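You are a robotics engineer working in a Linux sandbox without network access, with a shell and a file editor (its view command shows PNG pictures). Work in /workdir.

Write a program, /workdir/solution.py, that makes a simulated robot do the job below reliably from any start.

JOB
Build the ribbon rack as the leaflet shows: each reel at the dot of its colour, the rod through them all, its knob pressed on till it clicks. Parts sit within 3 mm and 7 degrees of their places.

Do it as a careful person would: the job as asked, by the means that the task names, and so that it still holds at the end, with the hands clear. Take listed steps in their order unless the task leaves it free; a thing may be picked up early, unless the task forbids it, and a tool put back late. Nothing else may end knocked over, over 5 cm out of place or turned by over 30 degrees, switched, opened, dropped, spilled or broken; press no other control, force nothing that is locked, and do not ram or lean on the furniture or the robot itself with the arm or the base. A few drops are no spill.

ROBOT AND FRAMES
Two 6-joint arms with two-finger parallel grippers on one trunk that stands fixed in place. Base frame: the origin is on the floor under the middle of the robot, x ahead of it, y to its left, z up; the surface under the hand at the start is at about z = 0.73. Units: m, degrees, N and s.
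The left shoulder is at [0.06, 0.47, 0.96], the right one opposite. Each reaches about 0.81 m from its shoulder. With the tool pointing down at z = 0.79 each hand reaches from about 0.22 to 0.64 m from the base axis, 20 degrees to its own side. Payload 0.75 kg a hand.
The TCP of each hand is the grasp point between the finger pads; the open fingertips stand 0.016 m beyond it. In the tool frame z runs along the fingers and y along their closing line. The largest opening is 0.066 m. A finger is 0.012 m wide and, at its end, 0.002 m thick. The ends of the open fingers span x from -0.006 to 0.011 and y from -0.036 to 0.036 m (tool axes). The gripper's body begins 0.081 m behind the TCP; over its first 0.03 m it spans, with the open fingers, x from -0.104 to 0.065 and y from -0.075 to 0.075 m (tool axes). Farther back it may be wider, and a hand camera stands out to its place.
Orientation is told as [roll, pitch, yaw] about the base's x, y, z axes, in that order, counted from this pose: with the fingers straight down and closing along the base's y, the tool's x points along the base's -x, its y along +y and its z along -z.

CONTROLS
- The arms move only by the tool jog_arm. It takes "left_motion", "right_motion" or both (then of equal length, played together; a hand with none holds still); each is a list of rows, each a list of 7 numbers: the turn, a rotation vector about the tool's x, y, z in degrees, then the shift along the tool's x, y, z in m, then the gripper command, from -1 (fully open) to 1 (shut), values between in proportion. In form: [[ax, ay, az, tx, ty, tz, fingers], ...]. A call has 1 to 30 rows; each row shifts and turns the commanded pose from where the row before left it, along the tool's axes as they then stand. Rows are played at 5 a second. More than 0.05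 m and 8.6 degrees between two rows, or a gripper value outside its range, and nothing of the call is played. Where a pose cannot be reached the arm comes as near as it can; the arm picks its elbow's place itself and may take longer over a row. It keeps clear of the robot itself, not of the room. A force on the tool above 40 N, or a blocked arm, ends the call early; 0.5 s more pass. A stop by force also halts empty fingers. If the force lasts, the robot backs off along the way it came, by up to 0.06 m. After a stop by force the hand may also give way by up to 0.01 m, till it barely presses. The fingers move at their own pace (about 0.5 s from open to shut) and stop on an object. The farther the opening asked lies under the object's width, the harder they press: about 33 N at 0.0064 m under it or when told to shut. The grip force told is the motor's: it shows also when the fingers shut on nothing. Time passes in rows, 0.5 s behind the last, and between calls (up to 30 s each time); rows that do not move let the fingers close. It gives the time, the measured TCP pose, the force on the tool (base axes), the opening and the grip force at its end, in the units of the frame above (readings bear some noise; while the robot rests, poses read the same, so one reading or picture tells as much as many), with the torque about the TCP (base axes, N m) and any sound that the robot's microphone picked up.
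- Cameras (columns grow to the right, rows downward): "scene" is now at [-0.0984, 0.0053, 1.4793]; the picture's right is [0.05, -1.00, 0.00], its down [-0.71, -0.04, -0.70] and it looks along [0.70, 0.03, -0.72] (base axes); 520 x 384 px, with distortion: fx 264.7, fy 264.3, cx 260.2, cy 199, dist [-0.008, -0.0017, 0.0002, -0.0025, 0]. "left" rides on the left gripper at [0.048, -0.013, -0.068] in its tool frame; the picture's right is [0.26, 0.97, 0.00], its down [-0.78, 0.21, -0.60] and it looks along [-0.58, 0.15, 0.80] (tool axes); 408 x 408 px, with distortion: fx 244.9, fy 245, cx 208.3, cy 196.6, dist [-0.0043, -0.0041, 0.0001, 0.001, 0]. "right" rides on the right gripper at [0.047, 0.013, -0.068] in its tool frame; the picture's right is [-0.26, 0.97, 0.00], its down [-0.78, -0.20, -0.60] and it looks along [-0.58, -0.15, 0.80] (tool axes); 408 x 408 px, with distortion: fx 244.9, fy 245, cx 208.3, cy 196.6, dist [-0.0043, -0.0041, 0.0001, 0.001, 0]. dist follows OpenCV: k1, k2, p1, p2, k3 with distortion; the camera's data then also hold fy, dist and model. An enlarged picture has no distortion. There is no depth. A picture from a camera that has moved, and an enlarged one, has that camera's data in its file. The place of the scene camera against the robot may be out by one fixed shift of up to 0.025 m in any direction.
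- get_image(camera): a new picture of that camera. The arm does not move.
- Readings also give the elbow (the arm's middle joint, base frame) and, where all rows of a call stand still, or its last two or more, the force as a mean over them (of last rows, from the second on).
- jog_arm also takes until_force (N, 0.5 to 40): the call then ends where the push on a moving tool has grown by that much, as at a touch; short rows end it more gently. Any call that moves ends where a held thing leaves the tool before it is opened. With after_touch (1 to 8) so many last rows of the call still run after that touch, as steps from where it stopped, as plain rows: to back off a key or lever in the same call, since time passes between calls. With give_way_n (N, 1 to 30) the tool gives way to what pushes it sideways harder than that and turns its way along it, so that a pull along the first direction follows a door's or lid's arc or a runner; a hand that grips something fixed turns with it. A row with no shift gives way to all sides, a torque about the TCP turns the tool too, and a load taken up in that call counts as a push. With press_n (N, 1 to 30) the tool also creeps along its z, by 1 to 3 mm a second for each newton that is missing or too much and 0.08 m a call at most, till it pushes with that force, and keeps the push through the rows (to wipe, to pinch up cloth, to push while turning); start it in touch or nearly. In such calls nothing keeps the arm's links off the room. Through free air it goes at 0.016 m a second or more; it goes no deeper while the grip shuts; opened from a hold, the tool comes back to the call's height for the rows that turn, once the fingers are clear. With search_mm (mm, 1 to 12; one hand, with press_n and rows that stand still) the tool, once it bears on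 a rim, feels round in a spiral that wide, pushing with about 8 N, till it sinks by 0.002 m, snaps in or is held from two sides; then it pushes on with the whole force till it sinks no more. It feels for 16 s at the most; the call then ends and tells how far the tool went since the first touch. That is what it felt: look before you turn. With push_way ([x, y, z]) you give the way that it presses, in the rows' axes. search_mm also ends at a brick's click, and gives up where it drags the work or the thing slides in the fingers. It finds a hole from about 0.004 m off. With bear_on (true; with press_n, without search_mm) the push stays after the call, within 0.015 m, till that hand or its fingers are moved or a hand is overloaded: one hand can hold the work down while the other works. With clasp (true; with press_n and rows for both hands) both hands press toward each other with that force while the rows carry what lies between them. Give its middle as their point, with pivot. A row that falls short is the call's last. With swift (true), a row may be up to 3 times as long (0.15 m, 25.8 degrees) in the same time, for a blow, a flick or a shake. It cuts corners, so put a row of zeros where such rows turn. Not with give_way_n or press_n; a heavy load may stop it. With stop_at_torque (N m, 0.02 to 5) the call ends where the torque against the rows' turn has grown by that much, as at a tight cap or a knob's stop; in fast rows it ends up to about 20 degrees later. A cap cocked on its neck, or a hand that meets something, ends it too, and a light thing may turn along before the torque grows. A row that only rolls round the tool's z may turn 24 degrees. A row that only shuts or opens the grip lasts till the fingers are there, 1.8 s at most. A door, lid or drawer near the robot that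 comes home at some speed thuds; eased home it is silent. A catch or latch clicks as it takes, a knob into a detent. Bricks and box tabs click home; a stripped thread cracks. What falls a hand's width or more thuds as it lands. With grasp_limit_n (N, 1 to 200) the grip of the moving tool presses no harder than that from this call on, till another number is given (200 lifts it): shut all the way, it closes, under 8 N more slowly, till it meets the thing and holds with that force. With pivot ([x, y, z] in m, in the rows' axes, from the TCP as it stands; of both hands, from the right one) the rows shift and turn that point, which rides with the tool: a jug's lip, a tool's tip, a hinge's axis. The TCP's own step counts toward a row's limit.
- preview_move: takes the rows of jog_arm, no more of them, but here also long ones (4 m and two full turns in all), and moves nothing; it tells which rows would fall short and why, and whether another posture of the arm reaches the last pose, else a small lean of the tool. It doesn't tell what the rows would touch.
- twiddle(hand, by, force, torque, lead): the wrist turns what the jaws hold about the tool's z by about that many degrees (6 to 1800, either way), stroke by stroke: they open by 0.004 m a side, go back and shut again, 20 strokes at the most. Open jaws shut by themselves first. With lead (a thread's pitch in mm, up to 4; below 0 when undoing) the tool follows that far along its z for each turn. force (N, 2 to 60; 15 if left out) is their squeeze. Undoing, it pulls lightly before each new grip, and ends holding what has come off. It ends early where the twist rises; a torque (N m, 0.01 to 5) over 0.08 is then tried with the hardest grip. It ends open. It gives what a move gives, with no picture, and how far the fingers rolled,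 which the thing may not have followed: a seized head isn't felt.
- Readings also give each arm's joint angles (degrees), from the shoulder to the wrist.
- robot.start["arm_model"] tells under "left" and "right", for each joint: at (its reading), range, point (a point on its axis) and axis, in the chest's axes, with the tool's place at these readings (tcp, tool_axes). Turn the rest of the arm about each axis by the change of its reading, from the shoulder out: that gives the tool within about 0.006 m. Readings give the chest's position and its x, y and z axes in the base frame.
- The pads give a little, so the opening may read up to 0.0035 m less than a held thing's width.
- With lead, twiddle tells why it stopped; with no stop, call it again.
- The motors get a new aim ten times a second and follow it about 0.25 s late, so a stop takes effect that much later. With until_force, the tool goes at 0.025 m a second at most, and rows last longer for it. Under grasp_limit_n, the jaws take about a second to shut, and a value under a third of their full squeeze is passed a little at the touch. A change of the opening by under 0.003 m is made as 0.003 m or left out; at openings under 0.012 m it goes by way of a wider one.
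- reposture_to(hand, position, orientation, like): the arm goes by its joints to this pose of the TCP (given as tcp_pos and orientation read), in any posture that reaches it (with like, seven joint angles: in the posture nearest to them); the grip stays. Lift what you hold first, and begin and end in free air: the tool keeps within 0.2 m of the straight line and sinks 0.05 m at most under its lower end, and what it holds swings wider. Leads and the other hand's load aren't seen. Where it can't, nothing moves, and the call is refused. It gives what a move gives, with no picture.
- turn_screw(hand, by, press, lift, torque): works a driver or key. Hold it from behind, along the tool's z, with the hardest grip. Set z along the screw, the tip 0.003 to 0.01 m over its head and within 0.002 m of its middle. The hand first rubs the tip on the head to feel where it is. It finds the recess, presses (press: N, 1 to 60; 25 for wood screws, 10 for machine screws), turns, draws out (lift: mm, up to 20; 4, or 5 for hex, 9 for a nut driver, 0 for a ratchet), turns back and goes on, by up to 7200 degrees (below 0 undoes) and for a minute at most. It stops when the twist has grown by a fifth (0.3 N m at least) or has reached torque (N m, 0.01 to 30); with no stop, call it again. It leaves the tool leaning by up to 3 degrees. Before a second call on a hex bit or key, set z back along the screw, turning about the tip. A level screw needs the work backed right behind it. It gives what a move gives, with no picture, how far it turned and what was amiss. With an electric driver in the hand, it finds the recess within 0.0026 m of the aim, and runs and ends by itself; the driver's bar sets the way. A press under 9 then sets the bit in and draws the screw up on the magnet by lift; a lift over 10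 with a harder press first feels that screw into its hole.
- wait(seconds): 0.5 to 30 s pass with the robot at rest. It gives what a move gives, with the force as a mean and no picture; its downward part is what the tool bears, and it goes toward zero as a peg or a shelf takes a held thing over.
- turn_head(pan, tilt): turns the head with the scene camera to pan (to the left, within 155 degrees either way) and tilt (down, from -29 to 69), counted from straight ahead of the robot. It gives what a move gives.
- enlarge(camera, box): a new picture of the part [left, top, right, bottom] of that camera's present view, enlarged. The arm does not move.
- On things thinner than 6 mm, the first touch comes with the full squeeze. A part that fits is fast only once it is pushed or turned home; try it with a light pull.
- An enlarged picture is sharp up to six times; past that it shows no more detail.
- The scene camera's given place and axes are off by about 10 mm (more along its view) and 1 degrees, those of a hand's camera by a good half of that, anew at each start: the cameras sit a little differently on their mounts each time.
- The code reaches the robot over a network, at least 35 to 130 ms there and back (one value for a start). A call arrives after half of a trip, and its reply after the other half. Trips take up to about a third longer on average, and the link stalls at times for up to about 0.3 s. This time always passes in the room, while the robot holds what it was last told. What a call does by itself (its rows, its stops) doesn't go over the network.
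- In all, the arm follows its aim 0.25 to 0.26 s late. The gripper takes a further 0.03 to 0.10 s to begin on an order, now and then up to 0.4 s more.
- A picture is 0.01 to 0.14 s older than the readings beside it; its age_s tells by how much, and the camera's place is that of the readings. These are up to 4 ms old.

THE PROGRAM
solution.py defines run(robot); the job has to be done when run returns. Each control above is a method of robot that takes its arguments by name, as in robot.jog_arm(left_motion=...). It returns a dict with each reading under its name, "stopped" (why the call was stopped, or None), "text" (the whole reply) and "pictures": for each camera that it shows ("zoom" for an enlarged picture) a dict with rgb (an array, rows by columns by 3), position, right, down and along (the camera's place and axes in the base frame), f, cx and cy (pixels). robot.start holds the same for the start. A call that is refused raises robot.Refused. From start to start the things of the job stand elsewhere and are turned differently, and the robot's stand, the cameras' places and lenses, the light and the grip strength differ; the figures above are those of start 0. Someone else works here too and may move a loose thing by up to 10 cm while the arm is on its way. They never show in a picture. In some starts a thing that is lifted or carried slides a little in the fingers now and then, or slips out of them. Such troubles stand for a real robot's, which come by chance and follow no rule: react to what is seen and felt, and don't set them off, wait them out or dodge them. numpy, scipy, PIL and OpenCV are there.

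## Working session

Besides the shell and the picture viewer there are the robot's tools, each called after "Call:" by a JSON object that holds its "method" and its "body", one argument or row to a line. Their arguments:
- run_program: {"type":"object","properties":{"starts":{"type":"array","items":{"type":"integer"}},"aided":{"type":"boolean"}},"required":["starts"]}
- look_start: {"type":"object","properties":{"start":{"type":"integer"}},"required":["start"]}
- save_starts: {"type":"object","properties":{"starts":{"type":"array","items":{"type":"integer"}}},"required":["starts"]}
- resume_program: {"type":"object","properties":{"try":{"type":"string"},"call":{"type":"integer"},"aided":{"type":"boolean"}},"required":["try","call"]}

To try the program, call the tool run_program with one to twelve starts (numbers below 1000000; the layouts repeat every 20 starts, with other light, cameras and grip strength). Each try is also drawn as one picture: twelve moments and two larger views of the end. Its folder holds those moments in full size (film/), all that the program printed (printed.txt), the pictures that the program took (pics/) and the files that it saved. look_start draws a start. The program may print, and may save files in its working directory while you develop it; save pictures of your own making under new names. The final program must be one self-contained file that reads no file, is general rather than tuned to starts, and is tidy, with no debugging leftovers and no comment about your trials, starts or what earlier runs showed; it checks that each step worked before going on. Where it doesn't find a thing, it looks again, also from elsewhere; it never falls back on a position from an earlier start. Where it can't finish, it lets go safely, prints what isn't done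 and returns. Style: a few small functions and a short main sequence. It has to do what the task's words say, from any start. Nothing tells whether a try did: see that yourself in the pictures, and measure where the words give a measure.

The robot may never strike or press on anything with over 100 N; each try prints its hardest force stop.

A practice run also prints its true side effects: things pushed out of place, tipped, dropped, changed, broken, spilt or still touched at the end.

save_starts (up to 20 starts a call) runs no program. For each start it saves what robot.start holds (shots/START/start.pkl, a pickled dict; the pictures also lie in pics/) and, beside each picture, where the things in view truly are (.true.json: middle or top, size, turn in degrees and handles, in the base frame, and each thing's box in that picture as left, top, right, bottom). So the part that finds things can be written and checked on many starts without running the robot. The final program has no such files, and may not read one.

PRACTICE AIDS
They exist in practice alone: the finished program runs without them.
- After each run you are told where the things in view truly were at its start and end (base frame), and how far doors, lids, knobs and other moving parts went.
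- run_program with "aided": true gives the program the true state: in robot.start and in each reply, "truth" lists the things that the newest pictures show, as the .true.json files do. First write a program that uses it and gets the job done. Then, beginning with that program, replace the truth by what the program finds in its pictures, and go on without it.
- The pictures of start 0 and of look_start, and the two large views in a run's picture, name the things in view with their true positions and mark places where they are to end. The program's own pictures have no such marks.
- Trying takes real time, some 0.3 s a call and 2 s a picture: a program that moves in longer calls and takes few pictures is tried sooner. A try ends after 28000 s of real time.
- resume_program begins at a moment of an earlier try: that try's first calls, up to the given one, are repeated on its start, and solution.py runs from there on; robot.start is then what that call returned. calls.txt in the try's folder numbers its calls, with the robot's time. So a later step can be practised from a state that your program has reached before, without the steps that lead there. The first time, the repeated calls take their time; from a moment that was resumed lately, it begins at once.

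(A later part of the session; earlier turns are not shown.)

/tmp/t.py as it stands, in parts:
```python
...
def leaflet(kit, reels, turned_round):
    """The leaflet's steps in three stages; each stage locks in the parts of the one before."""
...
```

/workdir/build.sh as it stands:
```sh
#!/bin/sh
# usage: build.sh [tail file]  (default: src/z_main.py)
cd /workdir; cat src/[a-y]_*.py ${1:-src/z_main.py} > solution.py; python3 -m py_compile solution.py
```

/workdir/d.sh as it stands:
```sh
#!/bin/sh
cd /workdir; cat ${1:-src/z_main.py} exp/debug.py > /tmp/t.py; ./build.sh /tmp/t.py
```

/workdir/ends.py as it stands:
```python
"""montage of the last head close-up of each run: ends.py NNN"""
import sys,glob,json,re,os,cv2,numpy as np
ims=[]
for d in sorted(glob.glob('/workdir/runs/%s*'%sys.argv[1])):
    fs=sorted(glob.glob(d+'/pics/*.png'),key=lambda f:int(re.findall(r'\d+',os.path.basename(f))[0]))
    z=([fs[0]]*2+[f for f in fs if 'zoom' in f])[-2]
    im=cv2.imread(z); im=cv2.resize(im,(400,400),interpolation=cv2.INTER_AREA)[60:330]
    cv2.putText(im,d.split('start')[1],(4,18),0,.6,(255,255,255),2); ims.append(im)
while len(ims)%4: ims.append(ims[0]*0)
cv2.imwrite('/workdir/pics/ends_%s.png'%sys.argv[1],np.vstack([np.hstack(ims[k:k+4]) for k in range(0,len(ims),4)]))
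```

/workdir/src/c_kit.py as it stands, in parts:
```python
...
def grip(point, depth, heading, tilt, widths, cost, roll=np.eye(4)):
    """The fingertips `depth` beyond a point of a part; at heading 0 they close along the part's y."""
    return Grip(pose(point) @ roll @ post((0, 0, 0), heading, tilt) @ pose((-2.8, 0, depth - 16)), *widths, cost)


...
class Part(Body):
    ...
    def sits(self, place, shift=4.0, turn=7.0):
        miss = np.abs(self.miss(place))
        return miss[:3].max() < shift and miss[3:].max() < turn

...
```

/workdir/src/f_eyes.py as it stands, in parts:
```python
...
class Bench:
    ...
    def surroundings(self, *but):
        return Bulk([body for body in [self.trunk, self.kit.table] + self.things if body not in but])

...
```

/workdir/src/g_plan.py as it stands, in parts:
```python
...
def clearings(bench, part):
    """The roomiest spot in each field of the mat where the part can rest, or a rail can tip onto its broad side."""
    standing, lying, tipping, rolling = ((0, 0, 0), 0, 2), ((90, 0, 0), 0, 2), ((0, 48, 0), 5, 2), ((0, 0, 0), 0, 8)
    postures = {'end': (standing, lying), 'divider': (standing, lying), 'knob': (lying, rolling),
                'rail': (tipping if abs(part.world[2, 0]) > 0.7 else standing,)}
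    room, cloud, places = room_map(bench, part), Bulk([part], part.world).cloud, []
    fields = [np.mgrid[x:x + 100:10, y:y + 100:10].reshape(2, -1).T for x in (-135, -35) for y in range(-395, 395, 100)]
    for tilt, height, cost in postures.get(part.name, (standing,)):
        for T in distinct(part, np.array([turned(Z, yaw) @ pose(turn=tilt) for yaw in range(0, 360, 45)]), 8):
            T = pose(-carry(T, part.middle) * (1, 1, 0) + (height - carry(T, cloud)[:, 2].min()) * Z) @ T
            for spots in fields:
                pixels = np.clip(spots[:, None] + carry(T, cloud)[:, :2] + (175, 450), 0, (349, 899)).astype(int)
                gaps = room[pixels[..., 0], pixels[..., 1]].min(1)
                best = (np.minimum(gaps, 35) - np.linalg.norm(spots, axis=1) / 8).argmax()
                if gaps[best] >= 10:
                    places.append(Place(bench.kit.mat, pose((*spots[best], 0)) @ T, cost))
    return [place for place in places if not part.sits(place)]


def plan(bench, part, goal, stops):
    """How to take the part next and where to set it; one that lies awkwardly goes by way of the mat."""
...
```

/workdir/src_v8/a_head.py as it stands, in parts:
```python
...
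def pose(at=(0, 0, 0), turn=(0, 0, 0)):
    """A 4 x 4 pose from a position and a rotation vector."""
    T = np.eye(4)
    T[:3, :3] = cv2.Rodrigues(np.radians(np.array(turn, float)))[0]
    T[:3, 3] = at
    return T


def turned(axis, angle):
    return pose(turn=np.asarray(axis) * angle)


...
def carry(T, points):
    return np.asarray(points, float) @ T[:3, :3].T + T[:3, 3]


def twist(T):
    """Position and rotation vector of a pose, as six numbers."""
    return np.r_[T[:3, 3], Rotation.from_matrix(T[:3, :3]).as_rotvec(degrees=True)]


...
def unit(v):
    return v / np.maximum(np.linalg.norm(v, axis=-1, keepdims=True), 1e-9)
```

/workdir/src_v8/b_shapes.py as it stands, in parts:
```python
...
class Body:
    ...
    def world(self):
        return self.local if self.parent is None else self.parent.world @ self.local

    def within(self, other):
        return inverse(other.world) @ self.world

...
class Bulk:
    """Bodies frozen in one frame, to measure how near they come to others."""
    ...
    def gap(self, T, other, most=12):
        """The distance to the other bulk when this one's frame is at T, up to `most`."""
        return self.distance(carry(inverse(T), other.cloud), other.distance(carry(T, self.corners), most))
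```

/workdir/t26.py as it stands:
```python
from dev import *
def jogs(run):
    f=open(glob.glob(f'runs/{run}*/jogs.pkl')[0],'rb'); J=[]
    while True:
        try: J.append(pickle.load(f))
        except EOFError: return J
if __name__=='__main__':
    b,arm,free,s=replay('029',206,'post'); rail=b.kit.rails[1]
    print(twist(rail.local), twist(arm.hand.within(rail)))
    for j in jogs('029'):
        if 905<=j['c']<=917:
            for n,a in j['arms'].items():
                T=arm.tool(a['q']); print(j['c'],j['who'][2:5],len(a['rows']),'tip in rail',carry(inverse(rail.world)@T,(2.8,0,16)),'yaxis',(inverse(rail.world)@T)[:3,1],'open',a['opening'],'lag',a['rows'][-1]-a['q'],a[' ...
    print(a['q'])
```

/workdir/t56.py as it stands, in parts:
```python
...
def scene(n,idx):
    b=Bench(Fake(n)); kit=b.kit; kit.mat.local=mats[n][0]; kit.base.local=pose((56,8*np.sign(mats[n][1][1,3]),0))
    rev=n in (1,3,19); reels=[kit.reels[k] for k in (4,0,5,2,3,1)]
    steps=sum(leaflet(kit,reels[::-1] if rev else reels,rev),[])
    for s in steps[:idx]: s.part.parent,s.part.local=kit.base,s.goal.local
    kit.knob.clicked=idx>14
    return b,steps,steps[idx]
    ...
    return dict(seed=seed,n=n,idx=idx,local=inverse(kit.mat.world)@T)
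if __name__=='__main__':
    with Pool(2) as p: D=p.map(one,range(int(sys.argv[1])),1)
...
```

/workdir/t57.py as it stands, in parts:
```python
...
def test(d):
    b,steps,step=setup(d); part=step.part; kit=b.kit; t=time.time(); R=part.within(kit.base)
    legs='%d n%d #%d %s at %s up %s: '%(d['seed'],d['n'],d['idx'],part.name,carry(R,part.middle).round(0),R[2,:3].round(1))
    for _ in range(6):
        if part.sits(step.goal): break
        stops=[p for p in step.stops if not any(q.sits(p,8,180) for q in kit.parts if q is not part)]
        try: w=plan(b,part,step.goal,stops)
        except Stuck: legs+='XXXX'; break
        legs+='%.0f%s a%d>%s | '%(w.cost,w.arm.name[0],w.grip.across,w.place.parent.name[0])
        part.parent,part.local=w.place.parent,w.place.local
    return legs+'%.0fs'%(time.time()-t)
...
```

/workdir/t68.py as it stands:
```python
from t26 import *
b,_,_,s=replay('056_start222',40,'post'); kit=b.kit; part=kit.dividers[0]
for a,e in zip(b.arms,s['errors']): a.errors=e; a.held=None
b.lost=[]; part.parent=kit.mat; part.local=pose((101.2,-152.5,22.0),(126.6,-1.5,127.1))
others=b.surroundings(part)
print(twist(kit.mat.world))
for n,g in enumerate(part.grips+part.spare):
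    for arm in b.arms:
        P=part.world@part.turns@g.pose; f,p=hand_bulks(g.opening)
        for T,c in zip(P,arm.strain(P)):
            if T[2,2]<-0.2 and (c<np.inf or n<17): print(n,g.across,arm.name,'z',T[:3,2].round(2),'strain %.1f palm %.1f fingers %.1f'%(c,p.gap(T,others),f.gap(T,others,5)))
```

```bash
cd /workdir && nproc && python3 - <<'EOF'
def sub(p,a,b):
    p='src/'+p+'.py'; s=open(p).read(); assert s.count(a)==1,(p,a,s.count(a)); open(p,'w').write(s.replace(a,b))
sub('g_plan',"""    standing, lying, tipping, rolling = ((0, 0, 0), 0, 2), ((90, 0, 0), 0, 2), ((0, 48, 0), 5, 2), ((0, 0, 0), 0, 8)
    postures = {'end': (standing, lying), 'divider': (standing, lying), 'knob': (lying, rolling),
""","""    standing, lying, on_edge = ((0, 0, 0), 0, 2), ((90, 0, 0), 0, 2), ((0, 90, 0), 0, 3)
    tipping, rolling = ((0, 48, 0), 5, 2), ((0, 0, 0), 0, 8)
    postures = {'end': (standing, lying), 'divider': (standing, lying, on_edge), 'knob': (lying, rolling),
""")
EOF
./build.sh; cat > t69.py <<'EOF'
"""flat rests on the mat near the carrying corridor -> plans.  t69.py first last"""
from t56 import *
import time
from scipy.spatial import ConvexHull
def rest(part,rng):
    H=ConvexHull(part.corners); eq=np.unique(H.equations.round(3),axis=0)
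    if part.name=='reel': n=[Z,Y][rng.random()<.35]
    elif part.name=='knob': n=[Z,Y,-Y][rng.choice(3,p=(.6,.2,.2))]
    elif part.name=='rod': n=np.array([0,.041,-1.])
    elif part.name=='rail': n=[Z,X][rng.random()<.35]
    elif part.name=='divider': n=[Y,-Z,X,Z][rng.choice(4,p=(.5,.25,.2,.05))]
    else: n=[Y,-Z,unit(np.array([12.6,0,-36])),Z][rng.choice(4,p=(.55,.3,.1,.05))]
    R=np.eye(4); R[:3,:3]=Rotation.align_vectors([-Z],[n])[0].as_matrix()
    R=turned(Z,rng.uniform(0,360) if rng.random()<.5 and part.size<150 else rng.normal()*20+180*rng.integers(2))@R
    return pose(-carry(R,part.middle)*(1,1,0)-carry(R,part.corners)[:,2].min()*Z)@R,n
def make(seed):
    rng=np.random.default_rng(seed); n=int(rng.integers(20)); idx=int(rng.choice([0,1,2,3,4,5,6,0,2,4,7,8,9,10,11,12,7,10,13,14,15,16]))
    b,steps,step=scene(n,idx); part=step.part; kit=b.kit
    bulk,others=Bulk([part],part.world),b.surroundings(part,kit.mat,kit.table); A,B=part.local[:2,3],step.goal.within(kit.mat)[:2,3]
    R,up=rest(part,rng)
    while True:
        at=A+(B-A)*rng.random()+rng.normal(size=2)*(45 if part.name in('reel','knob') else 28); T=pose((*at,0))@R
        if (np.abs(at)<(150,420)).all() and bulk.gap(kit.mat.world@T,others)>0.3: break
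    part.local=T; return b,steps,step,'%d n%d #%d %s at %s down %s yaw %d: '%(seed,n,idx,part.name,at.round(0),up.round(1),np.degrees(np.arctan2(*(T[1::-1,1] if abs(T[2,1])<.9 else T[1::-1,2]))))
def test(seed):
    b,steps,step,legs=make(seed); part=step.part; kit=b.kit; t=time.time()
    for _ in range(6):
        if part.sits(step.goal): break
        stops=[p for p in step.stops if not any(q.sits(p,8,180) for q in kit.parts if q is not part)]
        try: w=plan(b,part,step.goal,stops)
        except Stuck: legs+='XXXX'; break
        legs+='%.0f%s a%d>%s | '%(w.cost,w.arm.name[0],w.grip.across,w.place.parent.name[0])
        part.parent,part.local=w.place.parent,w.place.local
    return legs+'%.0fs'%(time.time()-t)
if __name__=='__main__':
    seeds=range(int(sys.argv[1]),int(sys.argv[2])) if sys.argv[1]!='-' else map(int,sys.argv[2:])
    with Pool(4) as p:
        for o in p.imap(test,seeds): print(o.replace('. ',' ').replace('.]',']'),flush=True)
EOF
cat >> t68.py <<'EOF'
import time
steps=leaflet(kit,kit.reels,False)[0]; step=steps[2]
for _ in range(6):
    t=time.time()
    if part.sits(step.goal): break
    w=plan(b,part,step.goal,[p for p in step.stops if not any(q.sits(p,8,180) for q in kit.parts if q is not part)])
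    print('LEG',w.cost,w.arm.name,w.grip.across,w.place.parent.name,twist(w.place.local).round(0),time.time()-t); part.parent,part.local=w.place.parent,w.place.local
EOF
export OMP_NUM_THREADS=1; python3 t68.py | grep LEG; timeout 560 python3 t69.py 0 200 > t69.out; wc -l t69.out; grep XXXX t69.out
```

```text
2
LEG 12.707264215777363 right 6 mat [-75. -32.  22. -69.  69.  69.] 14.83014702796936
LEG 4.035700459974523 left 6 base [ 0. 68. 20.  0.  0.  0.] 0.14126300811767578
178 t69.out
8 n14 #0 end at [ -64 -163] down [0 0 1] yaw 13: XXXX43s
41 n13 #15 rail at [145   8] down [0 0 1] yaw 100: XXXX14s
129 n11 #2 divider at [144 -97] down [0 1 0] yaw 85: XXXX72s
```

```bash
cd /workdir; ./d.sh; python3 ends.py 056; python3 t64.py 056 | grep -c push; cut -d: -f2 t69.out | grep -o '^ [0-9]*' | sort -n | uniq -c | tail -12
```

```text
12
     13  7
      6  8
     13  9
     22  10
     22  11
     11  12
      9  13
      4  14
      3  15
      2  16
      3  18
      2  19
```

View /workdir/pics/ends_056.png

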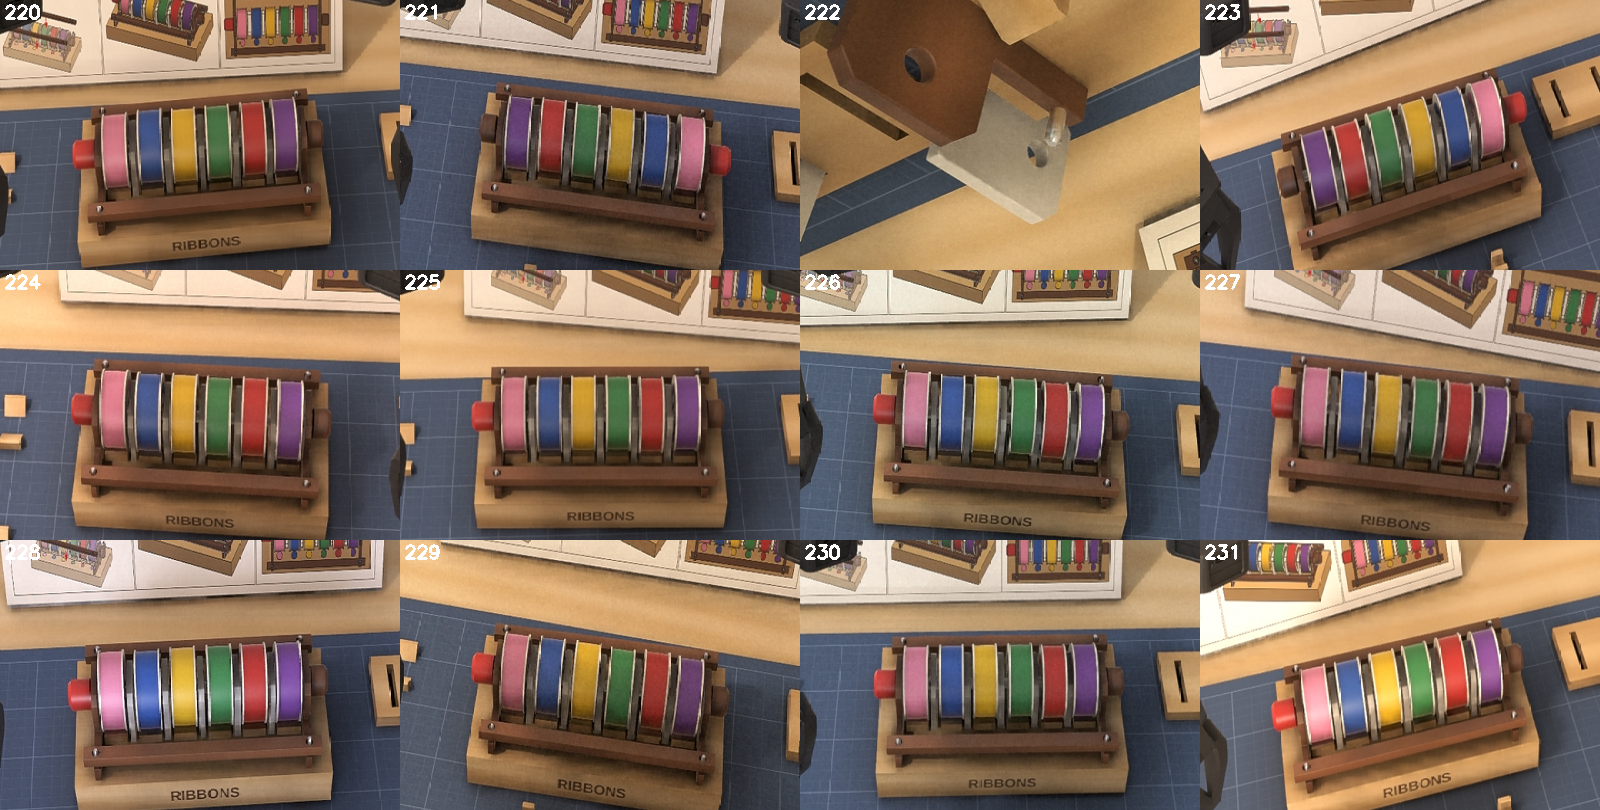

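Call:
{"method": "run_program", "body": {
  "starts": [222,232,233,234,235,236,237,238,239,240,241,243]
}}

```text
start 222: the program ran to its end; ended at 1123 s after 849 calls; force stops 0; side effects: none; picture: runs/057_start222/film.png
truly, at the start (base frame, m): ribbon rack base middle [0.479, -0.001, 0.759], turned -89.0 degrees; rack end middle [0.359, -0.253, 0.766], turned -89.0 degrees; rack end middle [0.361, -0.343, 0.766], turned -89.0 degrees; rack divider middle [0.523, -0.2, 0.766], turned -89.0 degrees; rack divider middle [0.524, -0.248, 0.766], turned -89.0 degrees; rack divider middle [0.525, -0.296, 0.766], turned -89.0 degrees; rack divider middle [0.526, -0.344, 0.766], turned -89.0 degrees; rack divider middle [0.527, -0.392, 0.766], turned -89.0 degrees; ribbon reel middle [0.377, 0.302, 0.767], turned 1.0 degrees; ribbon reel middle [0.504, 0.23, 0.767], turned 1.0 degrees; ribbon reel middle [0.376, 0.377, 0.767], turned 1.0 degrees; ribbon reel middle [0.501, 0.38, 0.767], turned 1.0 degrees; ribbon reel middle [0.379, 0.227, 0.767], turned 1.0 degrees; ribbon reel middle [0.502, 0.305, 0.767], turned 1.0 degrees; reel rod middle [0.373, -0.004, 0.755], turned -179.0 degrees; guide rail middle [0.326, -0.004, 0.75], turned -89.0 degrees
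truly, at the end (base frame, m): ribbon rack base middle [0.477, 0.001, 0.759], turned -89.0 degrees; rack end middle [0.475, 0.103, 0.786], turned -89.0 degrees; rack end middle [0.48, -0.1, 0.786], turned -88.0 degrees; rack divider middle [0.475, 0.07, 0.786], turned -88.0 degrees; rack divider middle [0.476, 0.035, 0.786], turned -88.0 degrees; rack divider middle [0.477, 0.001, 0.786], turned -88.0 degrees; rack divider middle [0.478, -0.032, 0.786], turned -88.0 degrees; rack divider middle [0.479, -0.067, 0.786], turned -89.0 degrees; ribbon reel middle [0.476, 0.086, 0.799], turned -179.0 degrees; ribbon reel middle [0.477, 0.052, 0.799], turned 0.0 degrees; ribbon reel middle [0.477, 0.019, 0.799], turned -179.0 degrees; ribbon reel middle [0.477, -0.016, 0.799], turned 1.0 degrees; ribbon reel middle [0.478, -0.05, 0.799], turned 1.0 degrees; ribbon reel middle [0.48, -0.083, 0.799], turned 1.0 degrees; reel rod middle [0.477, 0.0, 0.798], turned -178.0 degrees; guide rail middle [0.528, 0.002, 0.787], turned -88.0 degrees

start 232: the program ran to its end; ended at 1150 s after 550 calls; force stops 0; side effects: none; picture: runs/057_start232/film.png
truly, at the start (base frame, m): ribbon rack base middle [0.504, 0.026, 0.759], turned -103.0 degrees; rack end middle [0.339, -0.226, 0.766], turned -91.0 degrees; rack end middle [0.338, -0.316, 0.766], turned -91.0 degrees; rack divider middle [0.505, -0.179, 0.766], turned -91.0 degrees; rack divider middle [0.505, -0.227, 0.766], turned -91.0 degrees; rack divider middle [0.504, -0.275, 0.766], turned -91.0 degrees; rack divider middle [0.503, -0.323, 0.766], turned -91.0 degrees; rack divider middle [0.502, -0.371, 0.766], turned -91.0 degrees; ribbon reel middle [0.378, 0.329, 0.767], turned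 -1.0 degrees; ribbon reel middle [0.501, 0.252, 0.767], turned -1.0 degrees; ribbon reel middle [0.379, 0.403, 0.767], turned -1.0 degrees; ribbon reel middle [0.504, 0.401, 0.767], turned -1.0 degrees; ribbon reel middle [0.376, 0.254, 0.767], turned -1.0 degrees; ribbon reel middle [0.503, 0.327, 0.767], turned -1.0 degrees; reel rod middle [0.362, 0.023, 0.755], turned 179.0 degrees; guide rail middle [0.316, 0.024, 0.75], turned -91.0 degrees
truly, at the end (base frame, m): ribbon rack base middle [0.469, 0.03, 0.759], turned -93.0 degrees; rack end middle [0.475, 0.131, 0.786], turned -93.0 degrees; rack end middle [0.463, -0.072, 0.786], turned 86.0 degrees; rack divider middle [0.473, 0.098, 0.786], turned -93.0 degrees; rack divider middle [0.471, 0.064, 0.786], turned -93.0 degrees; rack divider middle [0.469, 0.03, 0.786], turned -93.0 degrees; rack divider middle [0.467, -0.004, 0.786], turned -93.0 degrees; rack divider middle [0.665, -0.248, 0.756], turned -79.0 degrees; ribbon reel middle [0.378, 0.328, 0.767], turned -1.0 degrees; ribbon reel middle [0.501, 0.252, 0.767], turned -1.0 degrees; ribbon reel middle [0.379, 0.403, 0.767], turned -1.0 degrees; ribbon reel middle [0.376, 0.254, 0.767], turned -1.0 degrees; ribbon reel middle [0.503, 0.326, 0.767], turned -1.0 degrees; reel rod middle [0.362, 0.023, 0.755], turned 179.0 degrees; guide rail middle [0.315, 0.024, 0.75], turned -91.0 degrees; guide rail middle [0.271, 0.025, 0.75], turned -91.0 degrees
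Stopped: the divider was not found. Not in place: 1 x divider, 6 x reel, 1 x rod, 1 x knob, 2 x rail.

start 233: the program ran to its end; ended at 1085 s after 894 calls; force stops 0; side effects: none; picture: runs/057_start233/film.png
truly, at the start (base frame, m): ribbon rack base middle [0.525, -0.049, 0.759], turned -89.0 degrees; rack end middle [0.404, -0.301, 0.766], turned -89.0 degrees; rack end middle [0.406, -0.391, 0.766], turned -89.0 degrees; rack divider middle [0.568, -0.248, 0.766], turned -89.0 degrees; rack divider middle [0.569, -0.296, 0.766], turned -89.0 degrees; rack divider middle [0.57, -0.344, 0.766], turned -89.0 degrees; rack divider middle [0.571, -0.392, 0.766], turned -89.0 degrees; rack divider middle [0.572, -0.44, 0.766], turned -89.0 degrees; ribbon reel middle [0.424, 0.254, 0.767], turned 1.0 degrees; ribbon reel middle [0.551, 0.181, 0.767], turned 1.0 degrees; ribbon reel middle [0.423, 0.329, 0.767], turned 1.0 degrees; ribbon reel middle [0.548, 0.331, 0.767], turned 1.0 degrees; ribbon reel middle [0.426, 0.179, 0.767], turned 1.0 degrees; ribbon reel middle [0.549, 0.256, 0.767], turned 1.0 degrees; reel rod middle [0.419, -0.052, 0.755], turned -179.0 degrees; guide rail middle [0.372, -0.052, 0.75], turned -89.0 degrees
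truly, at the end (base frame, m): ribbon rack base middle [0.525, -0.048, 0.759], turned -89.0 degrees; rack end middle [0.523, 0.054, 0.786], turned -88.0 degrees; rack end middle [0.527, -0.15, 0.786], turned -89.0 degrees; rack divider middle [0.524, 0.02, 0.786], turned -89.0 degrees; rack divider middle [0.525, -0.014, 0.786], turned -89.0 degrees; rack divider middle [0.525, -0.048, 0.786], turned -89.0 degrees; rack divider middle [0.526, -0.082, 0.786], turned -89.0 degrees; rack divider middle [0.526, -0.116, 0.786], turned -89.0 degrees; ribbon reel middle [0.523, 0.037, 0.799], turned 1.0 degrees; ribbon reel middle [0.525, 0.002, 0.799], turned 1.0 degrees; ribbon reel middle [0.525, -0.031, 0.799], turned 1.0 degrees; ribbon reel middle [0.526, -0.066, 0.799], turned 1.0 degrees; ribbon reel middle [0.525, -0.098, 0.799], turned 1.0 degrees; ribbon reel middle [0.526, -0.133, 0.799], turned 1.0 degrees; reel rod middle [0.525, -0.05, 0.798], turned -179.0 degrees; guide rail middle [0.575, -0.047, 0.787], turned -89.0 degrees

start 234: the program ran to its end; ended at 1100 s after 874 calls; force stops 0; side effects: none; picture: runs/057_start234/film.png
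truly, at the start (base frame, m): ribbon rack base middle [0.505, 0.017, 0.759], turned -93.0 degrees; rack end middle [0.358, -0.307, 0.766], turned -90.0 degrees; rack end middle [0.359, -0.397, 0.766], turned -90.0 degrees; rack divider middle [0.523, -0.257, 0.766], turned -90.0 degrees; rack divider middle [0.523, -0.305, 0.766], turned -90.0 degrees; rack divider middle [0.523, -0.353, 0.766], turned -90.0 degrees; rack divider middle [0.524, -0.401, 0.766], turned -90.0 degrees; rack divider middle [0.524, -0.449, 0.766], turned -90.0 degrees; ribbon reel middle [0.385, 0.248, 0.767], turned 0.0 degrees; ribbon reel middle [0.51, 0.173, 0.767], turned 0.0 degrees; ribbon reel middle [0.384, 0.323, 0.767], turned 0.0 degrees; ribbon reel middle [0.509, 0.323, 0.767], turned 0.0 degrees; ribbon reel middle [0.385, 0.173, 0.767], turned 0.0 degrees; ribbon reel middle [0.51, 0.248, 0.767], turned 0.0 degrees; reel rod middle [0.376, -0.058, 0.755], turned -180.0 degrees; guide rail middle [0.329, -0.058, 0.75], turned -90.0 degrees
truly, at the end (base frame, m): ribbon rack base middle [0.47, -0.064, 0.759], turned -91.0 degrees; rack end middle [0.472, 0.038, 0.786], turned 89.0 degrees; rack end middle [0.469, -0.166, 0.786], turned -90.0 degrees; rack divider middle [0.471, 0.004, 0.786], turned -91.0 degrees; rack divider middle [0.471, -0.03, 0.786], turned -91.0 degrees; rack divider middle [0.47, -0.064, 0.786], turned -91.0 degrees; rack divider middle [0.47, -0.098, 0.786], turned -91.0 degrees; rack divider middle [0.469, -0.131, 0.786], turned -91.0 degrees; ribbon reel middle [0.472, 0.02, 0.799], turned 179.0 degrees; ribbon reel middle [0.472, -0.015, 0.799], turned -1.0 degrees; ribbon reel middle [0.47, -0.048, 0.799], turned -1.0 degrees; ribbon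 reel middle [0.47, -0.083, 0.799], turned -1.0 degrees; ribbon reel middle [0.47, -0.116, 0.799], turned -1.0 degrees; ribbon reel middle [0.47, -0.147, 0.799], turned -1.0 degrees; reel rod middle [0.47, -0.065, 0.798], turned 179.0 degrees; guide rail middle [0.519, -0.064, 0.787], turned -91.0 degrees

start 235: the program ran to its end; ended at 1220 s after 977 calls; force stops 0; side effects: none; picture: runs/057_start235/film.png
truly, at the start (base frame, m): ribbon rack base middle [0.553, -0.004, 0.759], turned -87.0 degrees; rack end middle [0.403, -0.303, 0.766], turned -89.0 degrees; rack end middle [0.404, -0.393, 0.766], turned -89.0 degrees; rack divider middle [0.567, -0.252, 0.766], turned -89.0 degrees; rack divider middle [0.568, -0.3, 0.766], turned -89.0 degrees; rack divider middle [0.569, -0.348, 0.766], turned -89.0 degrees; rack divider middle [0.569, -0.396, 0.766], turned -89.0 degrees; rack divider middle [0.57, -0.444, 0.766], turned -89.0 degrees; ribbon reel middle [0.426, 0.252, 0.767], turned 1.0 degrees; ribbon reel middle [0.552, 0.178, 0.767], turned 1.0 degrees; ribbon reel middle [0.425, 0.327, 0.767], turned 1.0 degrees; ribbon reel middle [0.55, 0.328, 0.767], turned 1.0 degrees; ribbon reel middle [0.427, 0.177, 0.767], turned 1.0 degrees; ribbon reel middle [0.551, 0.253, 0.767], turned 1.0 degrees; reel rod middle [0.419, -0.054, 0.755], turned -179.0 degrees; guide rail middle [0.372, -0.054, 0.75], turned -89.0 degrees
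truly, at the end (base frame, m): ribbon rack base middle [0.524, -0.038, 0.759], turned -90.0 degrees; rack end middle [0.523, 0.064, 0.786], turned -89.0 degrees; rack end middle [0.524, -0.14, 0.786], turned -89.0 degrees; rack divider middle [0.523, 0.03, 0.786], turned -90.0 degrees; rack divider middle [0.523, -0.004, 0.786], turned -90.0 degrees; rack divider middle [0.524, -0.038, 0.786], turned -90.0 degrees; rack divider middle [0.524, -0.071, 0.786], turned -90.0 degrees; rack divider middle [0.524, -0.106, 0.786], turned -90.0 degrees; ribbon reel middle [0.523, 0.047, 0.799], turned 0.0 degrees; ribbon reel middle [0.524, 0.012, 0.799], turned 0.0 degrees; ribbon reel middle [0.524, -0.022, 0.799], turned 0.0 degrees; ribbon reel middle [0.525, -0.056, 0.799], turned 0.0 degrees; ribbon reel middle [0.525, -0.087, 0.799], turned 1.0 degrees; ribbon reel middle [0.524, -0.121, 0.799], turned 0.0 degrees; reel rod middle [0.523, -0.039, 0.798], turned -180.0 degrees; guide rail middle [0.573, -0.037, 0.787], turned -90.0 degrees

start 236: the program ran to its end; ended at 1080 s after 858 calls; force stops 0; side effects: none; picture: runs/057_start236/film.png
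truly, at the start (base frame, m): ribbon rack base middle [0.478, -0.038, 0.759], turned -89.0 degrees; rack end middle [0.358, -0.29, 0.766], turned -89.0 degrees; rack end middle [0.36, -0.38, 0.766], turned -89.0 degrees; rack divider middle [0.522, -0.237, 0.766], turned -89.0 degrees; rack divider middle [0.523, -0.285, 0.766], turned -89.0 degrees; rack divider middle [0.524, -0.333, 0.766], turned -89.0 degrees; rack divider middle [0.525, -0.381, 0.766], turned -89.0 degrees; rack divider middle [0.526, -0.429, 0.766], turned -89.0 degrees; ribbon reel middle [0.376, 0.265, 0.767], turned 1.0 degrees; ribbon reel middle [0.503, 0.193, 0.767], turned 1.0 degrees; ribbon reel middle [0.375, 0.34, 0.767], turned 1.0 degrees; ribbon reel middle [0.5, 0.343, 0.767], turned 1.0 degrees; ribbon reel middle [0.378, 0.19, 0.767], turned 1.0 degrees; ribbon reel middle [0.501, 0.268, 0.767], turned 1.0 degrees; reel rod middle [0.372, -0.041, 0.755], turned -179.0 degrees; guide rail middle [0.325, -0.041, 0.75], turned -89.0 degrees
truly, at the end (base frame, m): ribbon rack base middle [0.478, -0.038, 0.759], turned -89.0 degrees; rack end middle [0.475, 0.064, 0.786], turned 90.0 degrees; rack end middle [0.48, -0.14, 0.786], turned -90.0 degrees; rack divider middle [0.477, 0.03, 0.786], turned -89.0 degrees; rack divider middle [0.477, -0.004, 0.786], turned -89.0 degrees; rack divider middle [0.478, -0.038, 0.786], turned -89.0 degrees; rack divider middle [0.479, -0.072, 0.786], turned -89.0 degrees; rack divider middle [0.48, -0.106, 0.786], turned -89.0 degrees; ribbon reel middle [0.477, 0.048, 0.799], turned -179.0 degrees; ribbon reel middle [0.477, 0.012, 0.799], turned 1.0 degrees; ribbon reel middle [0.477, -0.022, 0.799], turned 1.0 degrees; ribbon reel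 middle [0.477, -0.054, 0.799], turned 1.0 degrees; ribbon reel middle [0.479, -0.09, 0.799], turned 1.0 degrees; ribbon reel middle [0.479, -0.121, 0.799], turned 1.0 degrees; reel rod middle [0.478, -0.039, 0.798], turned -179.0 degrees; guide rail middle [0.527, -0.037, 0.787], turned -89.0 degrees

start 237: the program ran to its end; ended at 1247 s after 958 calls; force stops 0; side effects: none; picture: runs/057_start237/film.png
truly, at the start (base frame, m): ribbon rack base middle [0.487, 0.054, 0.759], turned -89.0 degrees; rack end middle [0.366, -0.198, 0.766], turned -89.0 degrees; rack end middle [0.367, -0.288, 0.766], turned -89.0 degrees; rack divider middle [0.53, -0.145, 0.766], turned -89.0 degrees; rack divider middle [0.53, -0.193, 0.766], turned -89.0 degrees; rack divider middle [0.531, -0.241, 0.766], turned -89.0 degrees; rack divider middle [0.532, -0.289, 0.766], turned -89.0 degrees; rack divider middle [0.533, -0.337, 0.766], turned -89.0 degrees; ribbon reel middle [0.387, 0.358, 0.767], turned 1.0 degrees; ribbon reel middle [0.513, 0.284, 0.767], turned 1.0 degrees; ribbon reel middle [0.386, 0.433, 0.767], turned 1.0 degrees; ribbon reel middle [0.511, 0.434, 0.767], turned 1.0 degrees; ribbon reel middle [0.388, 0.283, 0.767], turned 1.0 degrees; ribbon reel middle [0.512, 0.359, 0.767], turned 1.0 degrees; reel rod middle [0.381, 0.051, 0.755], turned -179.0 degrees; guide rail middle [0.334, 0.052, 0.75], turned -89.0 degrees
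truly, at the end (base frame, m): ribbon rack base middle [0.485, 0.056, 0.759], turned -90.0 degrees; rack end middle [0.485, 0.158, 0.786], turned -90.0 degrees; rack end middle [0.485, -0.046, 0.786], turned 90.0 degrees; rack divider middle [0.485, 0.124, 0.786], turned -90.0 degrees; rack divider middle [0.485, 0.09, 0.786], turned -90.0 degrees; rack divider middle [0.485, 0.056, 0.786], turned -90.0 degrees; rack divider middle [0.485, 0.022, 0.786], turned -90.0 degrees; rack divider middle [0.485, -0.012, 0.786], turned -90.0 degrees; ribbon reel middle [0.485, 0.141, 0.799], turned 180.0 degrees; ribbon reel middle [0.484, 0.108, 0.799], turned 1.0 degrees; ribbon reel middle [0.485, 0.074, 0.799], turned -179.0 degrees; ribbon reel middle [0.485, 0.038, 0.799], turned 0.0 degrees; ribbon reel middle [0.484, 0.004, 0.799], turned 0.0 degrees; ribbon reel middle [0.484, -0.027, 0.799], turned 0.0 degrees; reel rod middle [0.485, 0.054, 0.798], turned -180.0 degrees; guide rail middle [0.534, 0.057, 0.787], turned -90.0 degrees

start 238: the program ran to its end; ended at 2580 s after 1521 calls; force stops 0; side effects: none; picture: runs/057_start238/film.png
truly, at the start (base frame, m): ribbon rack base middle [0.482, -0.003, 0.759], turned -90.0 degrees; rack end middle [0.357, -0.253, 0.766], turned -90.0 degrees; rack end middle [0.357, -0.343, 0.766], turned -90.0 degrees; rack divider middle [0.522, -0.203, 0.766], turned -90.0 degrees; rack divider middle [0.522, -0.251, 0.766], turned -90.0 degrees; rack divider middle [0.522, -0.299, 0.766], turned -90.0 degrees; rack divider middle [0.522, -0.347, 0.766], turned -90.0 degrees; rack divider middle [0.522, -0.395, 0.766], turned -90.0 degrees; ribbon reel middle [0.387, 0.302, 0.767],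 turned 0.0 degrees; ribbon reel middle [0.511, 0.227, 0.767], turned 0.0 degrees; ribbon reel middle [0.387, 0.377, 0.767], turned 0.0 degrees; ribbon reel middle [0.512, 0.377, 0.767], turned 0.0 degrees; ribbon reel middle [0.386, 0.227, 0.767], turned 0.0 degrees; ribbon reel middle [0.512, 0.302, 0.767], turned 0.0 degrees; reel rod middle [0.376, -0.004, 0.755], turned 180.0 degrees; guide rail middle [0.329, -0.003, 0.75], turned -90.0 degrees
truly, at the end (base frame, m): ribbon rack base middle [0.495, 0.083, 0.759], turned -82.0 degrees; rack end middle [0.481, 0.184, 0.786], turned 97.0 degrees; rack end middle [0.515, -0.059, 0.76], turned -82.0 degrees; rack divider middle [0.486, 0.151, 0.786], turned -82.0 degrees; rack divider middle [0.49, 0.117, 0.786], turned -82.0 degrees; rack divider middle [0.494, 0.083, 0.786], turned -83.0 degrees; rack divider middle [0.499, 0.05, 0.786], turned -83.0 degrees; rack divider middle [0.503, 0.016, 0.786], turned -82.0 degrees; ribbon reel middle [0.483, 0.166, 0.799], turned -172.0 degrees; ribbon reel middle [0.488, 0.132, 0.799], turned 8.0 degrees; ribbon reel middle [0.492, 0.099, 0.799], turned 7.0 degrees; ribbon reel middle [0.497, 0.065, 0.799], turned 8.0 degrees; ribbon reel middle [0.501, 0.032, 0.799], turned 8.0 degrees; ribbon reel middle [0.364, -0.06, 0.767], turned -177.0 degrees; reel rod middle [0.494, 0.086, 0.798], turned -172.0 degrees; guide rail middle [0.545, 0.089, 0.782], turned -82.0 degrees
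Stopped: the rail was not found. Not in place: 2 x rail.

start 239: the program ran to its end; ended at 1465 s after 1025 calls; force stops 0; side effects: none; picture: runs/057_start239/film.png
truly, at the start (base frame, m): ribbon rack base middle [0.549, 0.09, 0.759], turned 102.0 degrees; rack end middle [0.409, -0.195, 0.766], turned -89.0 degrees; rack end middle [0.41, -0.285, 0.766], turned -89.0 degrees; rack divider middle [0.573, -0.143, 0.766], turned -89.0 degrees; rack divider middle [0.574, -0.191, 0.766], turned -89.0 degrees; rack divider middle [0.574, -0.239, 0.766], turned -89.0 degrees; rack divider middle [0.575, -0.287, 0.766], turned -89.0 degrees; rack divider middle [0.575, -0.335, 0.766], turned -89.0 degrees; ribbon reel middle [0.431, 0.36, 0.767], turned 1.0 degrees; ribbon reel middle [0.557, 0.287, 0.767], turned 1.0 degrees; ribbon reel middle [0.43, 0.435, 0.767], turned 1.0 degrees; ribbon reel middle [0.555, 0.437, 0.767], turned 1.0 degrees; ribbon reel middle [0.432, 0.285, 0.767], turned 1.0 degrees; ribbon reel middle [0.556, 0.362, 0.767], turned 1.0 degrees; reel rod middle [0.424, 0.054, 0.755], turned -179.0 degrees; guide rail middle [0.377, 0.054, 0.75], turned -89.0 degrees
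truly, at the end (base frame, m): ribbon rack base middle [0.53, 0.07, 0.759], turned 95.0 degrees; rack end middle [0.521, 0.171, 0.786], turned -84.0 degrees; rack end middle [0.54, -0.032, 0.786], turned 96.0 degrees; rack divider middle [0.524, 0.137, 0.786], turned -85.0 degrees; rack divider middle [0.527, 0.104, 0.786], turned -85.0 degrees; rack divider middle [0.53, 0.07, 0.786], turned -85.0 degrees; rack divider middle [0.533, 0.036, 0.786], turned -85.0 degrees; rack divider middle [0.536, 0.002, 0.786], turned -85.0 degrees; ribbon reel middle [0.538, -0.016, 0.799], turned 6.0 degrees; ribbon reel middle [0.534, 0.02, 0.799], turned 5.0 degrees; ribbon reel middle [0.531, 0.052, 0.799], turned 5.0 degrees; ribbon reel middle [0.529, 0.087, 0.799], turned 5.0 degrees; ribbon reel middle [0.525, 0.121, 0.799], turned 5.0 degrees; ribbon reel middle [0.522, 0.153, 0.799], turned 5.0 degrees; reel rod middle [0.53, 0.071, 0.798], turned -175.0 degrees; guide rail middle [0.58, 0.075, 0.787], turned -84.0 degrees

start 240: the program ran to its end; ended at 1200 s after 920 calls; force stops 0; side effects: none; picture: runs/057_start240/film.png
truly, at the start (base frame, m): ribbon rack base middle [0.581, 0.029, 0.759], turned -94.0 degrees; rack end middle [0.402, -0.253, 0.766], turned -90.0 degrees; rack end middle [0.401, -0.343, 0.766], turned -90.0 degrees; rack divider middle [0.567, -0.204, 0.766], turned -90.0 degrees; rack divider middle [0.567, -0.252, 0.766], turned -90.0 degrees; rack divider middle [0.566, -0.3, 0.766], turned -90.0 degrees; rack divider middle [0.566, -0.348, 0.766], turned -90.0 degrees; rack divider middle [0.566, -0.396, 0.766], turned -90.0 degrees; ribbon reel middle [0.435, 0.302, 0.767], turned 0.0 degrees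; ribbon reel middle [0.56, 0.226, 0.767], turned 0.0 degrees; ribbon reel middle [0.436, 0.377, 0.767], turned 0.0 degrees; ribbon reel middle [0.561, 0.376, 0.767], turned 0.0 degrees; ribbon reel middle [0.435, 0.227, 0.767], turned 0.0 degrees; ribbon reel middle [0.56, 0.301, 0.767], turned 0.0 degrees; reel rod middle [0.423, -0.004, 0.755], turned 180.0 degrees; guide rail middle [0.376, -0.003, 0.75], turned -90.0 degrees
truly, at the end (base frame, m): ribbon rack base middle [0.538, 0.016, 0.759], turned -88.0 degrees; rack end middle [0.534, 0.118, 0.786], turned -89.0 degrees; rack end middle [0.541, -0.086, 0.786], turned 91.0 degrees; rack divider middle [0.535, 0.084, 0.786], turned -88.0 degrees; rack divider middle [0.537, 0.05, 0.786], turned -88.0 degrees; rack divider middle [0.538, 0.016, 0.786], turned -88.0 degrees; rack divider middle [0.539, -0.018, 0.786], turned -88.0 degrees; rack divider middle [0.54, -0.052, 0.786], turned -88.0 degrees; ribbon reel middle [0.536, 0.101, 0.799], turned 2.0 degrees; ribbon reel middle [0.537, 0.067, 0.799], turned 2.0 degrees; ribbon reel middle [0.538, 0.034, 0.799], turned 2.0 degrees; ribbon reel middle [0.537, -0.002, 0.799], turned 2.0 degrees; ribbon reel middle [0.539, -0.035, 0.799], turned 2.0 degrees; ribbon reel middle [0.54, -0.067, 0.799], turned 2.0 degrees; reel rod middle [0.538, 0.015, 0.798], turned -178.0 degrees; guide rail middle [0.588, 0.018, 0.787], turned -88.0 degrees

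start 241: the program ran to its end; ended at 1375 s after 1042 calls; force stops 0; side effects: none; picture: runs/057_start241/film.png
truly, at the start (base frame, m): ribbon rack base middle [0.501, 0.017, 0.759], turned 76.0 degrees; rack end middle [0.346, -0.265, 0.766], turned -90.0 degrees; rack end middle [0.346, -0.355, 0.766], turned -90.0 degrees; rack divider middle [0.51, -0.214, 0.766], turned -90.0 degrees; rack divider middle [0.511, -0.262, 0.766], turned -90.0 degrees; rack divider middle [0.511, -0.31, 0.766], turned -90.0 degrees; rack divider middle [0.511, -0.358, 0.766], turned -90.0 degrees; rack divider middle [0.511, -0.406, 0.766], turned -90.0 degrees; ribbon reel middle [0.373, 0.29, 0.767], turned 0.0 degrees; ribbon reel middle [0.498, 0.216, 0.767], turned 0.0 degrees; ribbon reel middle [0.373, 0.365, 0.767], turned 0.0 degrees; ribbon reel middle [0.498, 0.366, 0.767], turned 0.0 degrees; ribbon reel middle [0.373, 0.215, 0.767], turned 0.0 degrees; ribbon reel middle [0.498, 0.291, 0.767], turned 0.0 degrees; reel rod middle [0.364, -0.016, 0.755], turned -180.0 degrees; guide rail middle [0.317, -0.015, 0.75], turned -90.0 degrees
truly, at the end (base frame, m): ribbon rack base middle [0.464, -0.007, 0.759], turned 90.0 degrees; rack end middle [0.464, 0.095, 0.786], turned -90.0 degrees; rack end middle [0.464, -0.109, 0.786], turned 90.0 degrees; rack divider middle [0.464, 0.061, 0.786], turned -90.0 degrees; rack divider middle [0.464, 0.027, 0.786], turned -90.0 degrees; rack divider middle [0.464, -0.007, 0.786], turned -90.0 degrees; rack divider middle [0.464, -0.041, 0.786], turned -90.0 degrees; rack divider middle [0.464, -0.075, 0.786], turned -90.0 degrees; ribbon reel middle [0.465, -0.093, 0.799], turned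 0.0 degrees; ribbon reel middle [0.463, -0.059, 0.799], turned 0.0 degrees; ribbon reel middle [0.464, -0.025, 0.799], turned -180.0 degrees; ribbon reel middle [0.465, 0.01, 0.799], turned 0.0 degrees; ribbon reel middle [0.465, 0.043, 0.799], turned 0.0 degrees; ribbon reel middle [0.463, 0.077, 0.799], turned 0.0 degrees; reel rod middle [0.464, -0.005, 0.798], turned 180.0 degrees; guide rail middle [0.514, -0.006, 0.787], turned -90.0 degrees

start 243: the program ran to its end; ended at 1387 s after 1052 calls; force stops 0; side effects: none; picture: runs/057_start243/film.png
truly, at the start (base frame, m): ribbon rack base middle [0.547, -0.148, 0.759], turned 88.0 degrees; rack end middle [0.392, -0.369, 0.766], turned -90.0 degrees; rack end middle [0.392, -0.459, 0.766], turned -90.0 degrees; rack divider middle [0.557, -0.319, 0.766], turned -90.0 degrees; rack divider middle [0.557, -0.367, 0.766], turned -90.0 degrees; rack divider middle [0.557, -0.415, 0.766], turned -90.0 degrees; rack divider middle [0.557, -0.463, 0.766], turned -90.0 degrees; rack divider middle [0.557, -0.511, 0.766], turned -90.0 degrees; ribbon reel middle [0.422, 0.186, 0.767], turned 0.0 degrees; ribbon reel middle [0.546, 0.111, 0.767], turned 0.0 degrees; ribbon reel middle [0.422, 0.261, 0.767], turned 0.0 degrees; ribbon reel middle [0.547, 0.261, 0.767], turned 0.0 degrees; ribbon reel middle [0.421, 0.111, 0.767], turned 0.0 degrees; ribbon reel middle [0.547, 0.186, 0.767], turned 0.0 degrees; reel rod middle [0.411, -0.12, 0.755], turned 180.0 degrees; guide rail middle [0.364, -0.119, 0.75], turned -90.0 degrees
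truly, at the end (base frame, m): ribbon rack base middle [0.518, -0.134, 0.759], turned 89.0 degrees; rack end middle [0.52, -0.032, 0.786], turned -91.0 degrees; rack end middle [0.517, -0.236, 0.786], turned -91.0 degrees; rack divider middle [0.519, -0.066, 0.786], turned -91.0 degrees; rack divider middle [0.519, -0.101, 0.786], turned -91.0 degrees; rack divider middle [0.518, -0.135, 0.786], turned -91.0 degrees; rack divider middle [0.517, -0.168, 0.786], turned -91.0 degrees; rack divider middle [0.517, -0.202, 0.786], turned -91.0 degrees; ribbon reel middle [0.517, -0.219, 0.799], turned -1.0 degrees; ribbon reel middle [0.518, -0.186, 0.799], turned -1.0 degrees; ribbon reel middle [0.519, -0.152, 0.799], turned -1.0 degrees; ribbon reel middle [0.518, -0.116, 0.799], turned -1.0 degrees; ribbon reel middle [0.518, -0.084, 0.799], turned 179.0 degrees; ribbon reel middle [0.52, -0.051, 0.799], turned -1.0 degrees; reel rod middle [0.518, -0.133, 0.798], turned 179.0 degrees; guide rail middle [0.569, -0.135, 0.787], turned -91.0 degrees
```

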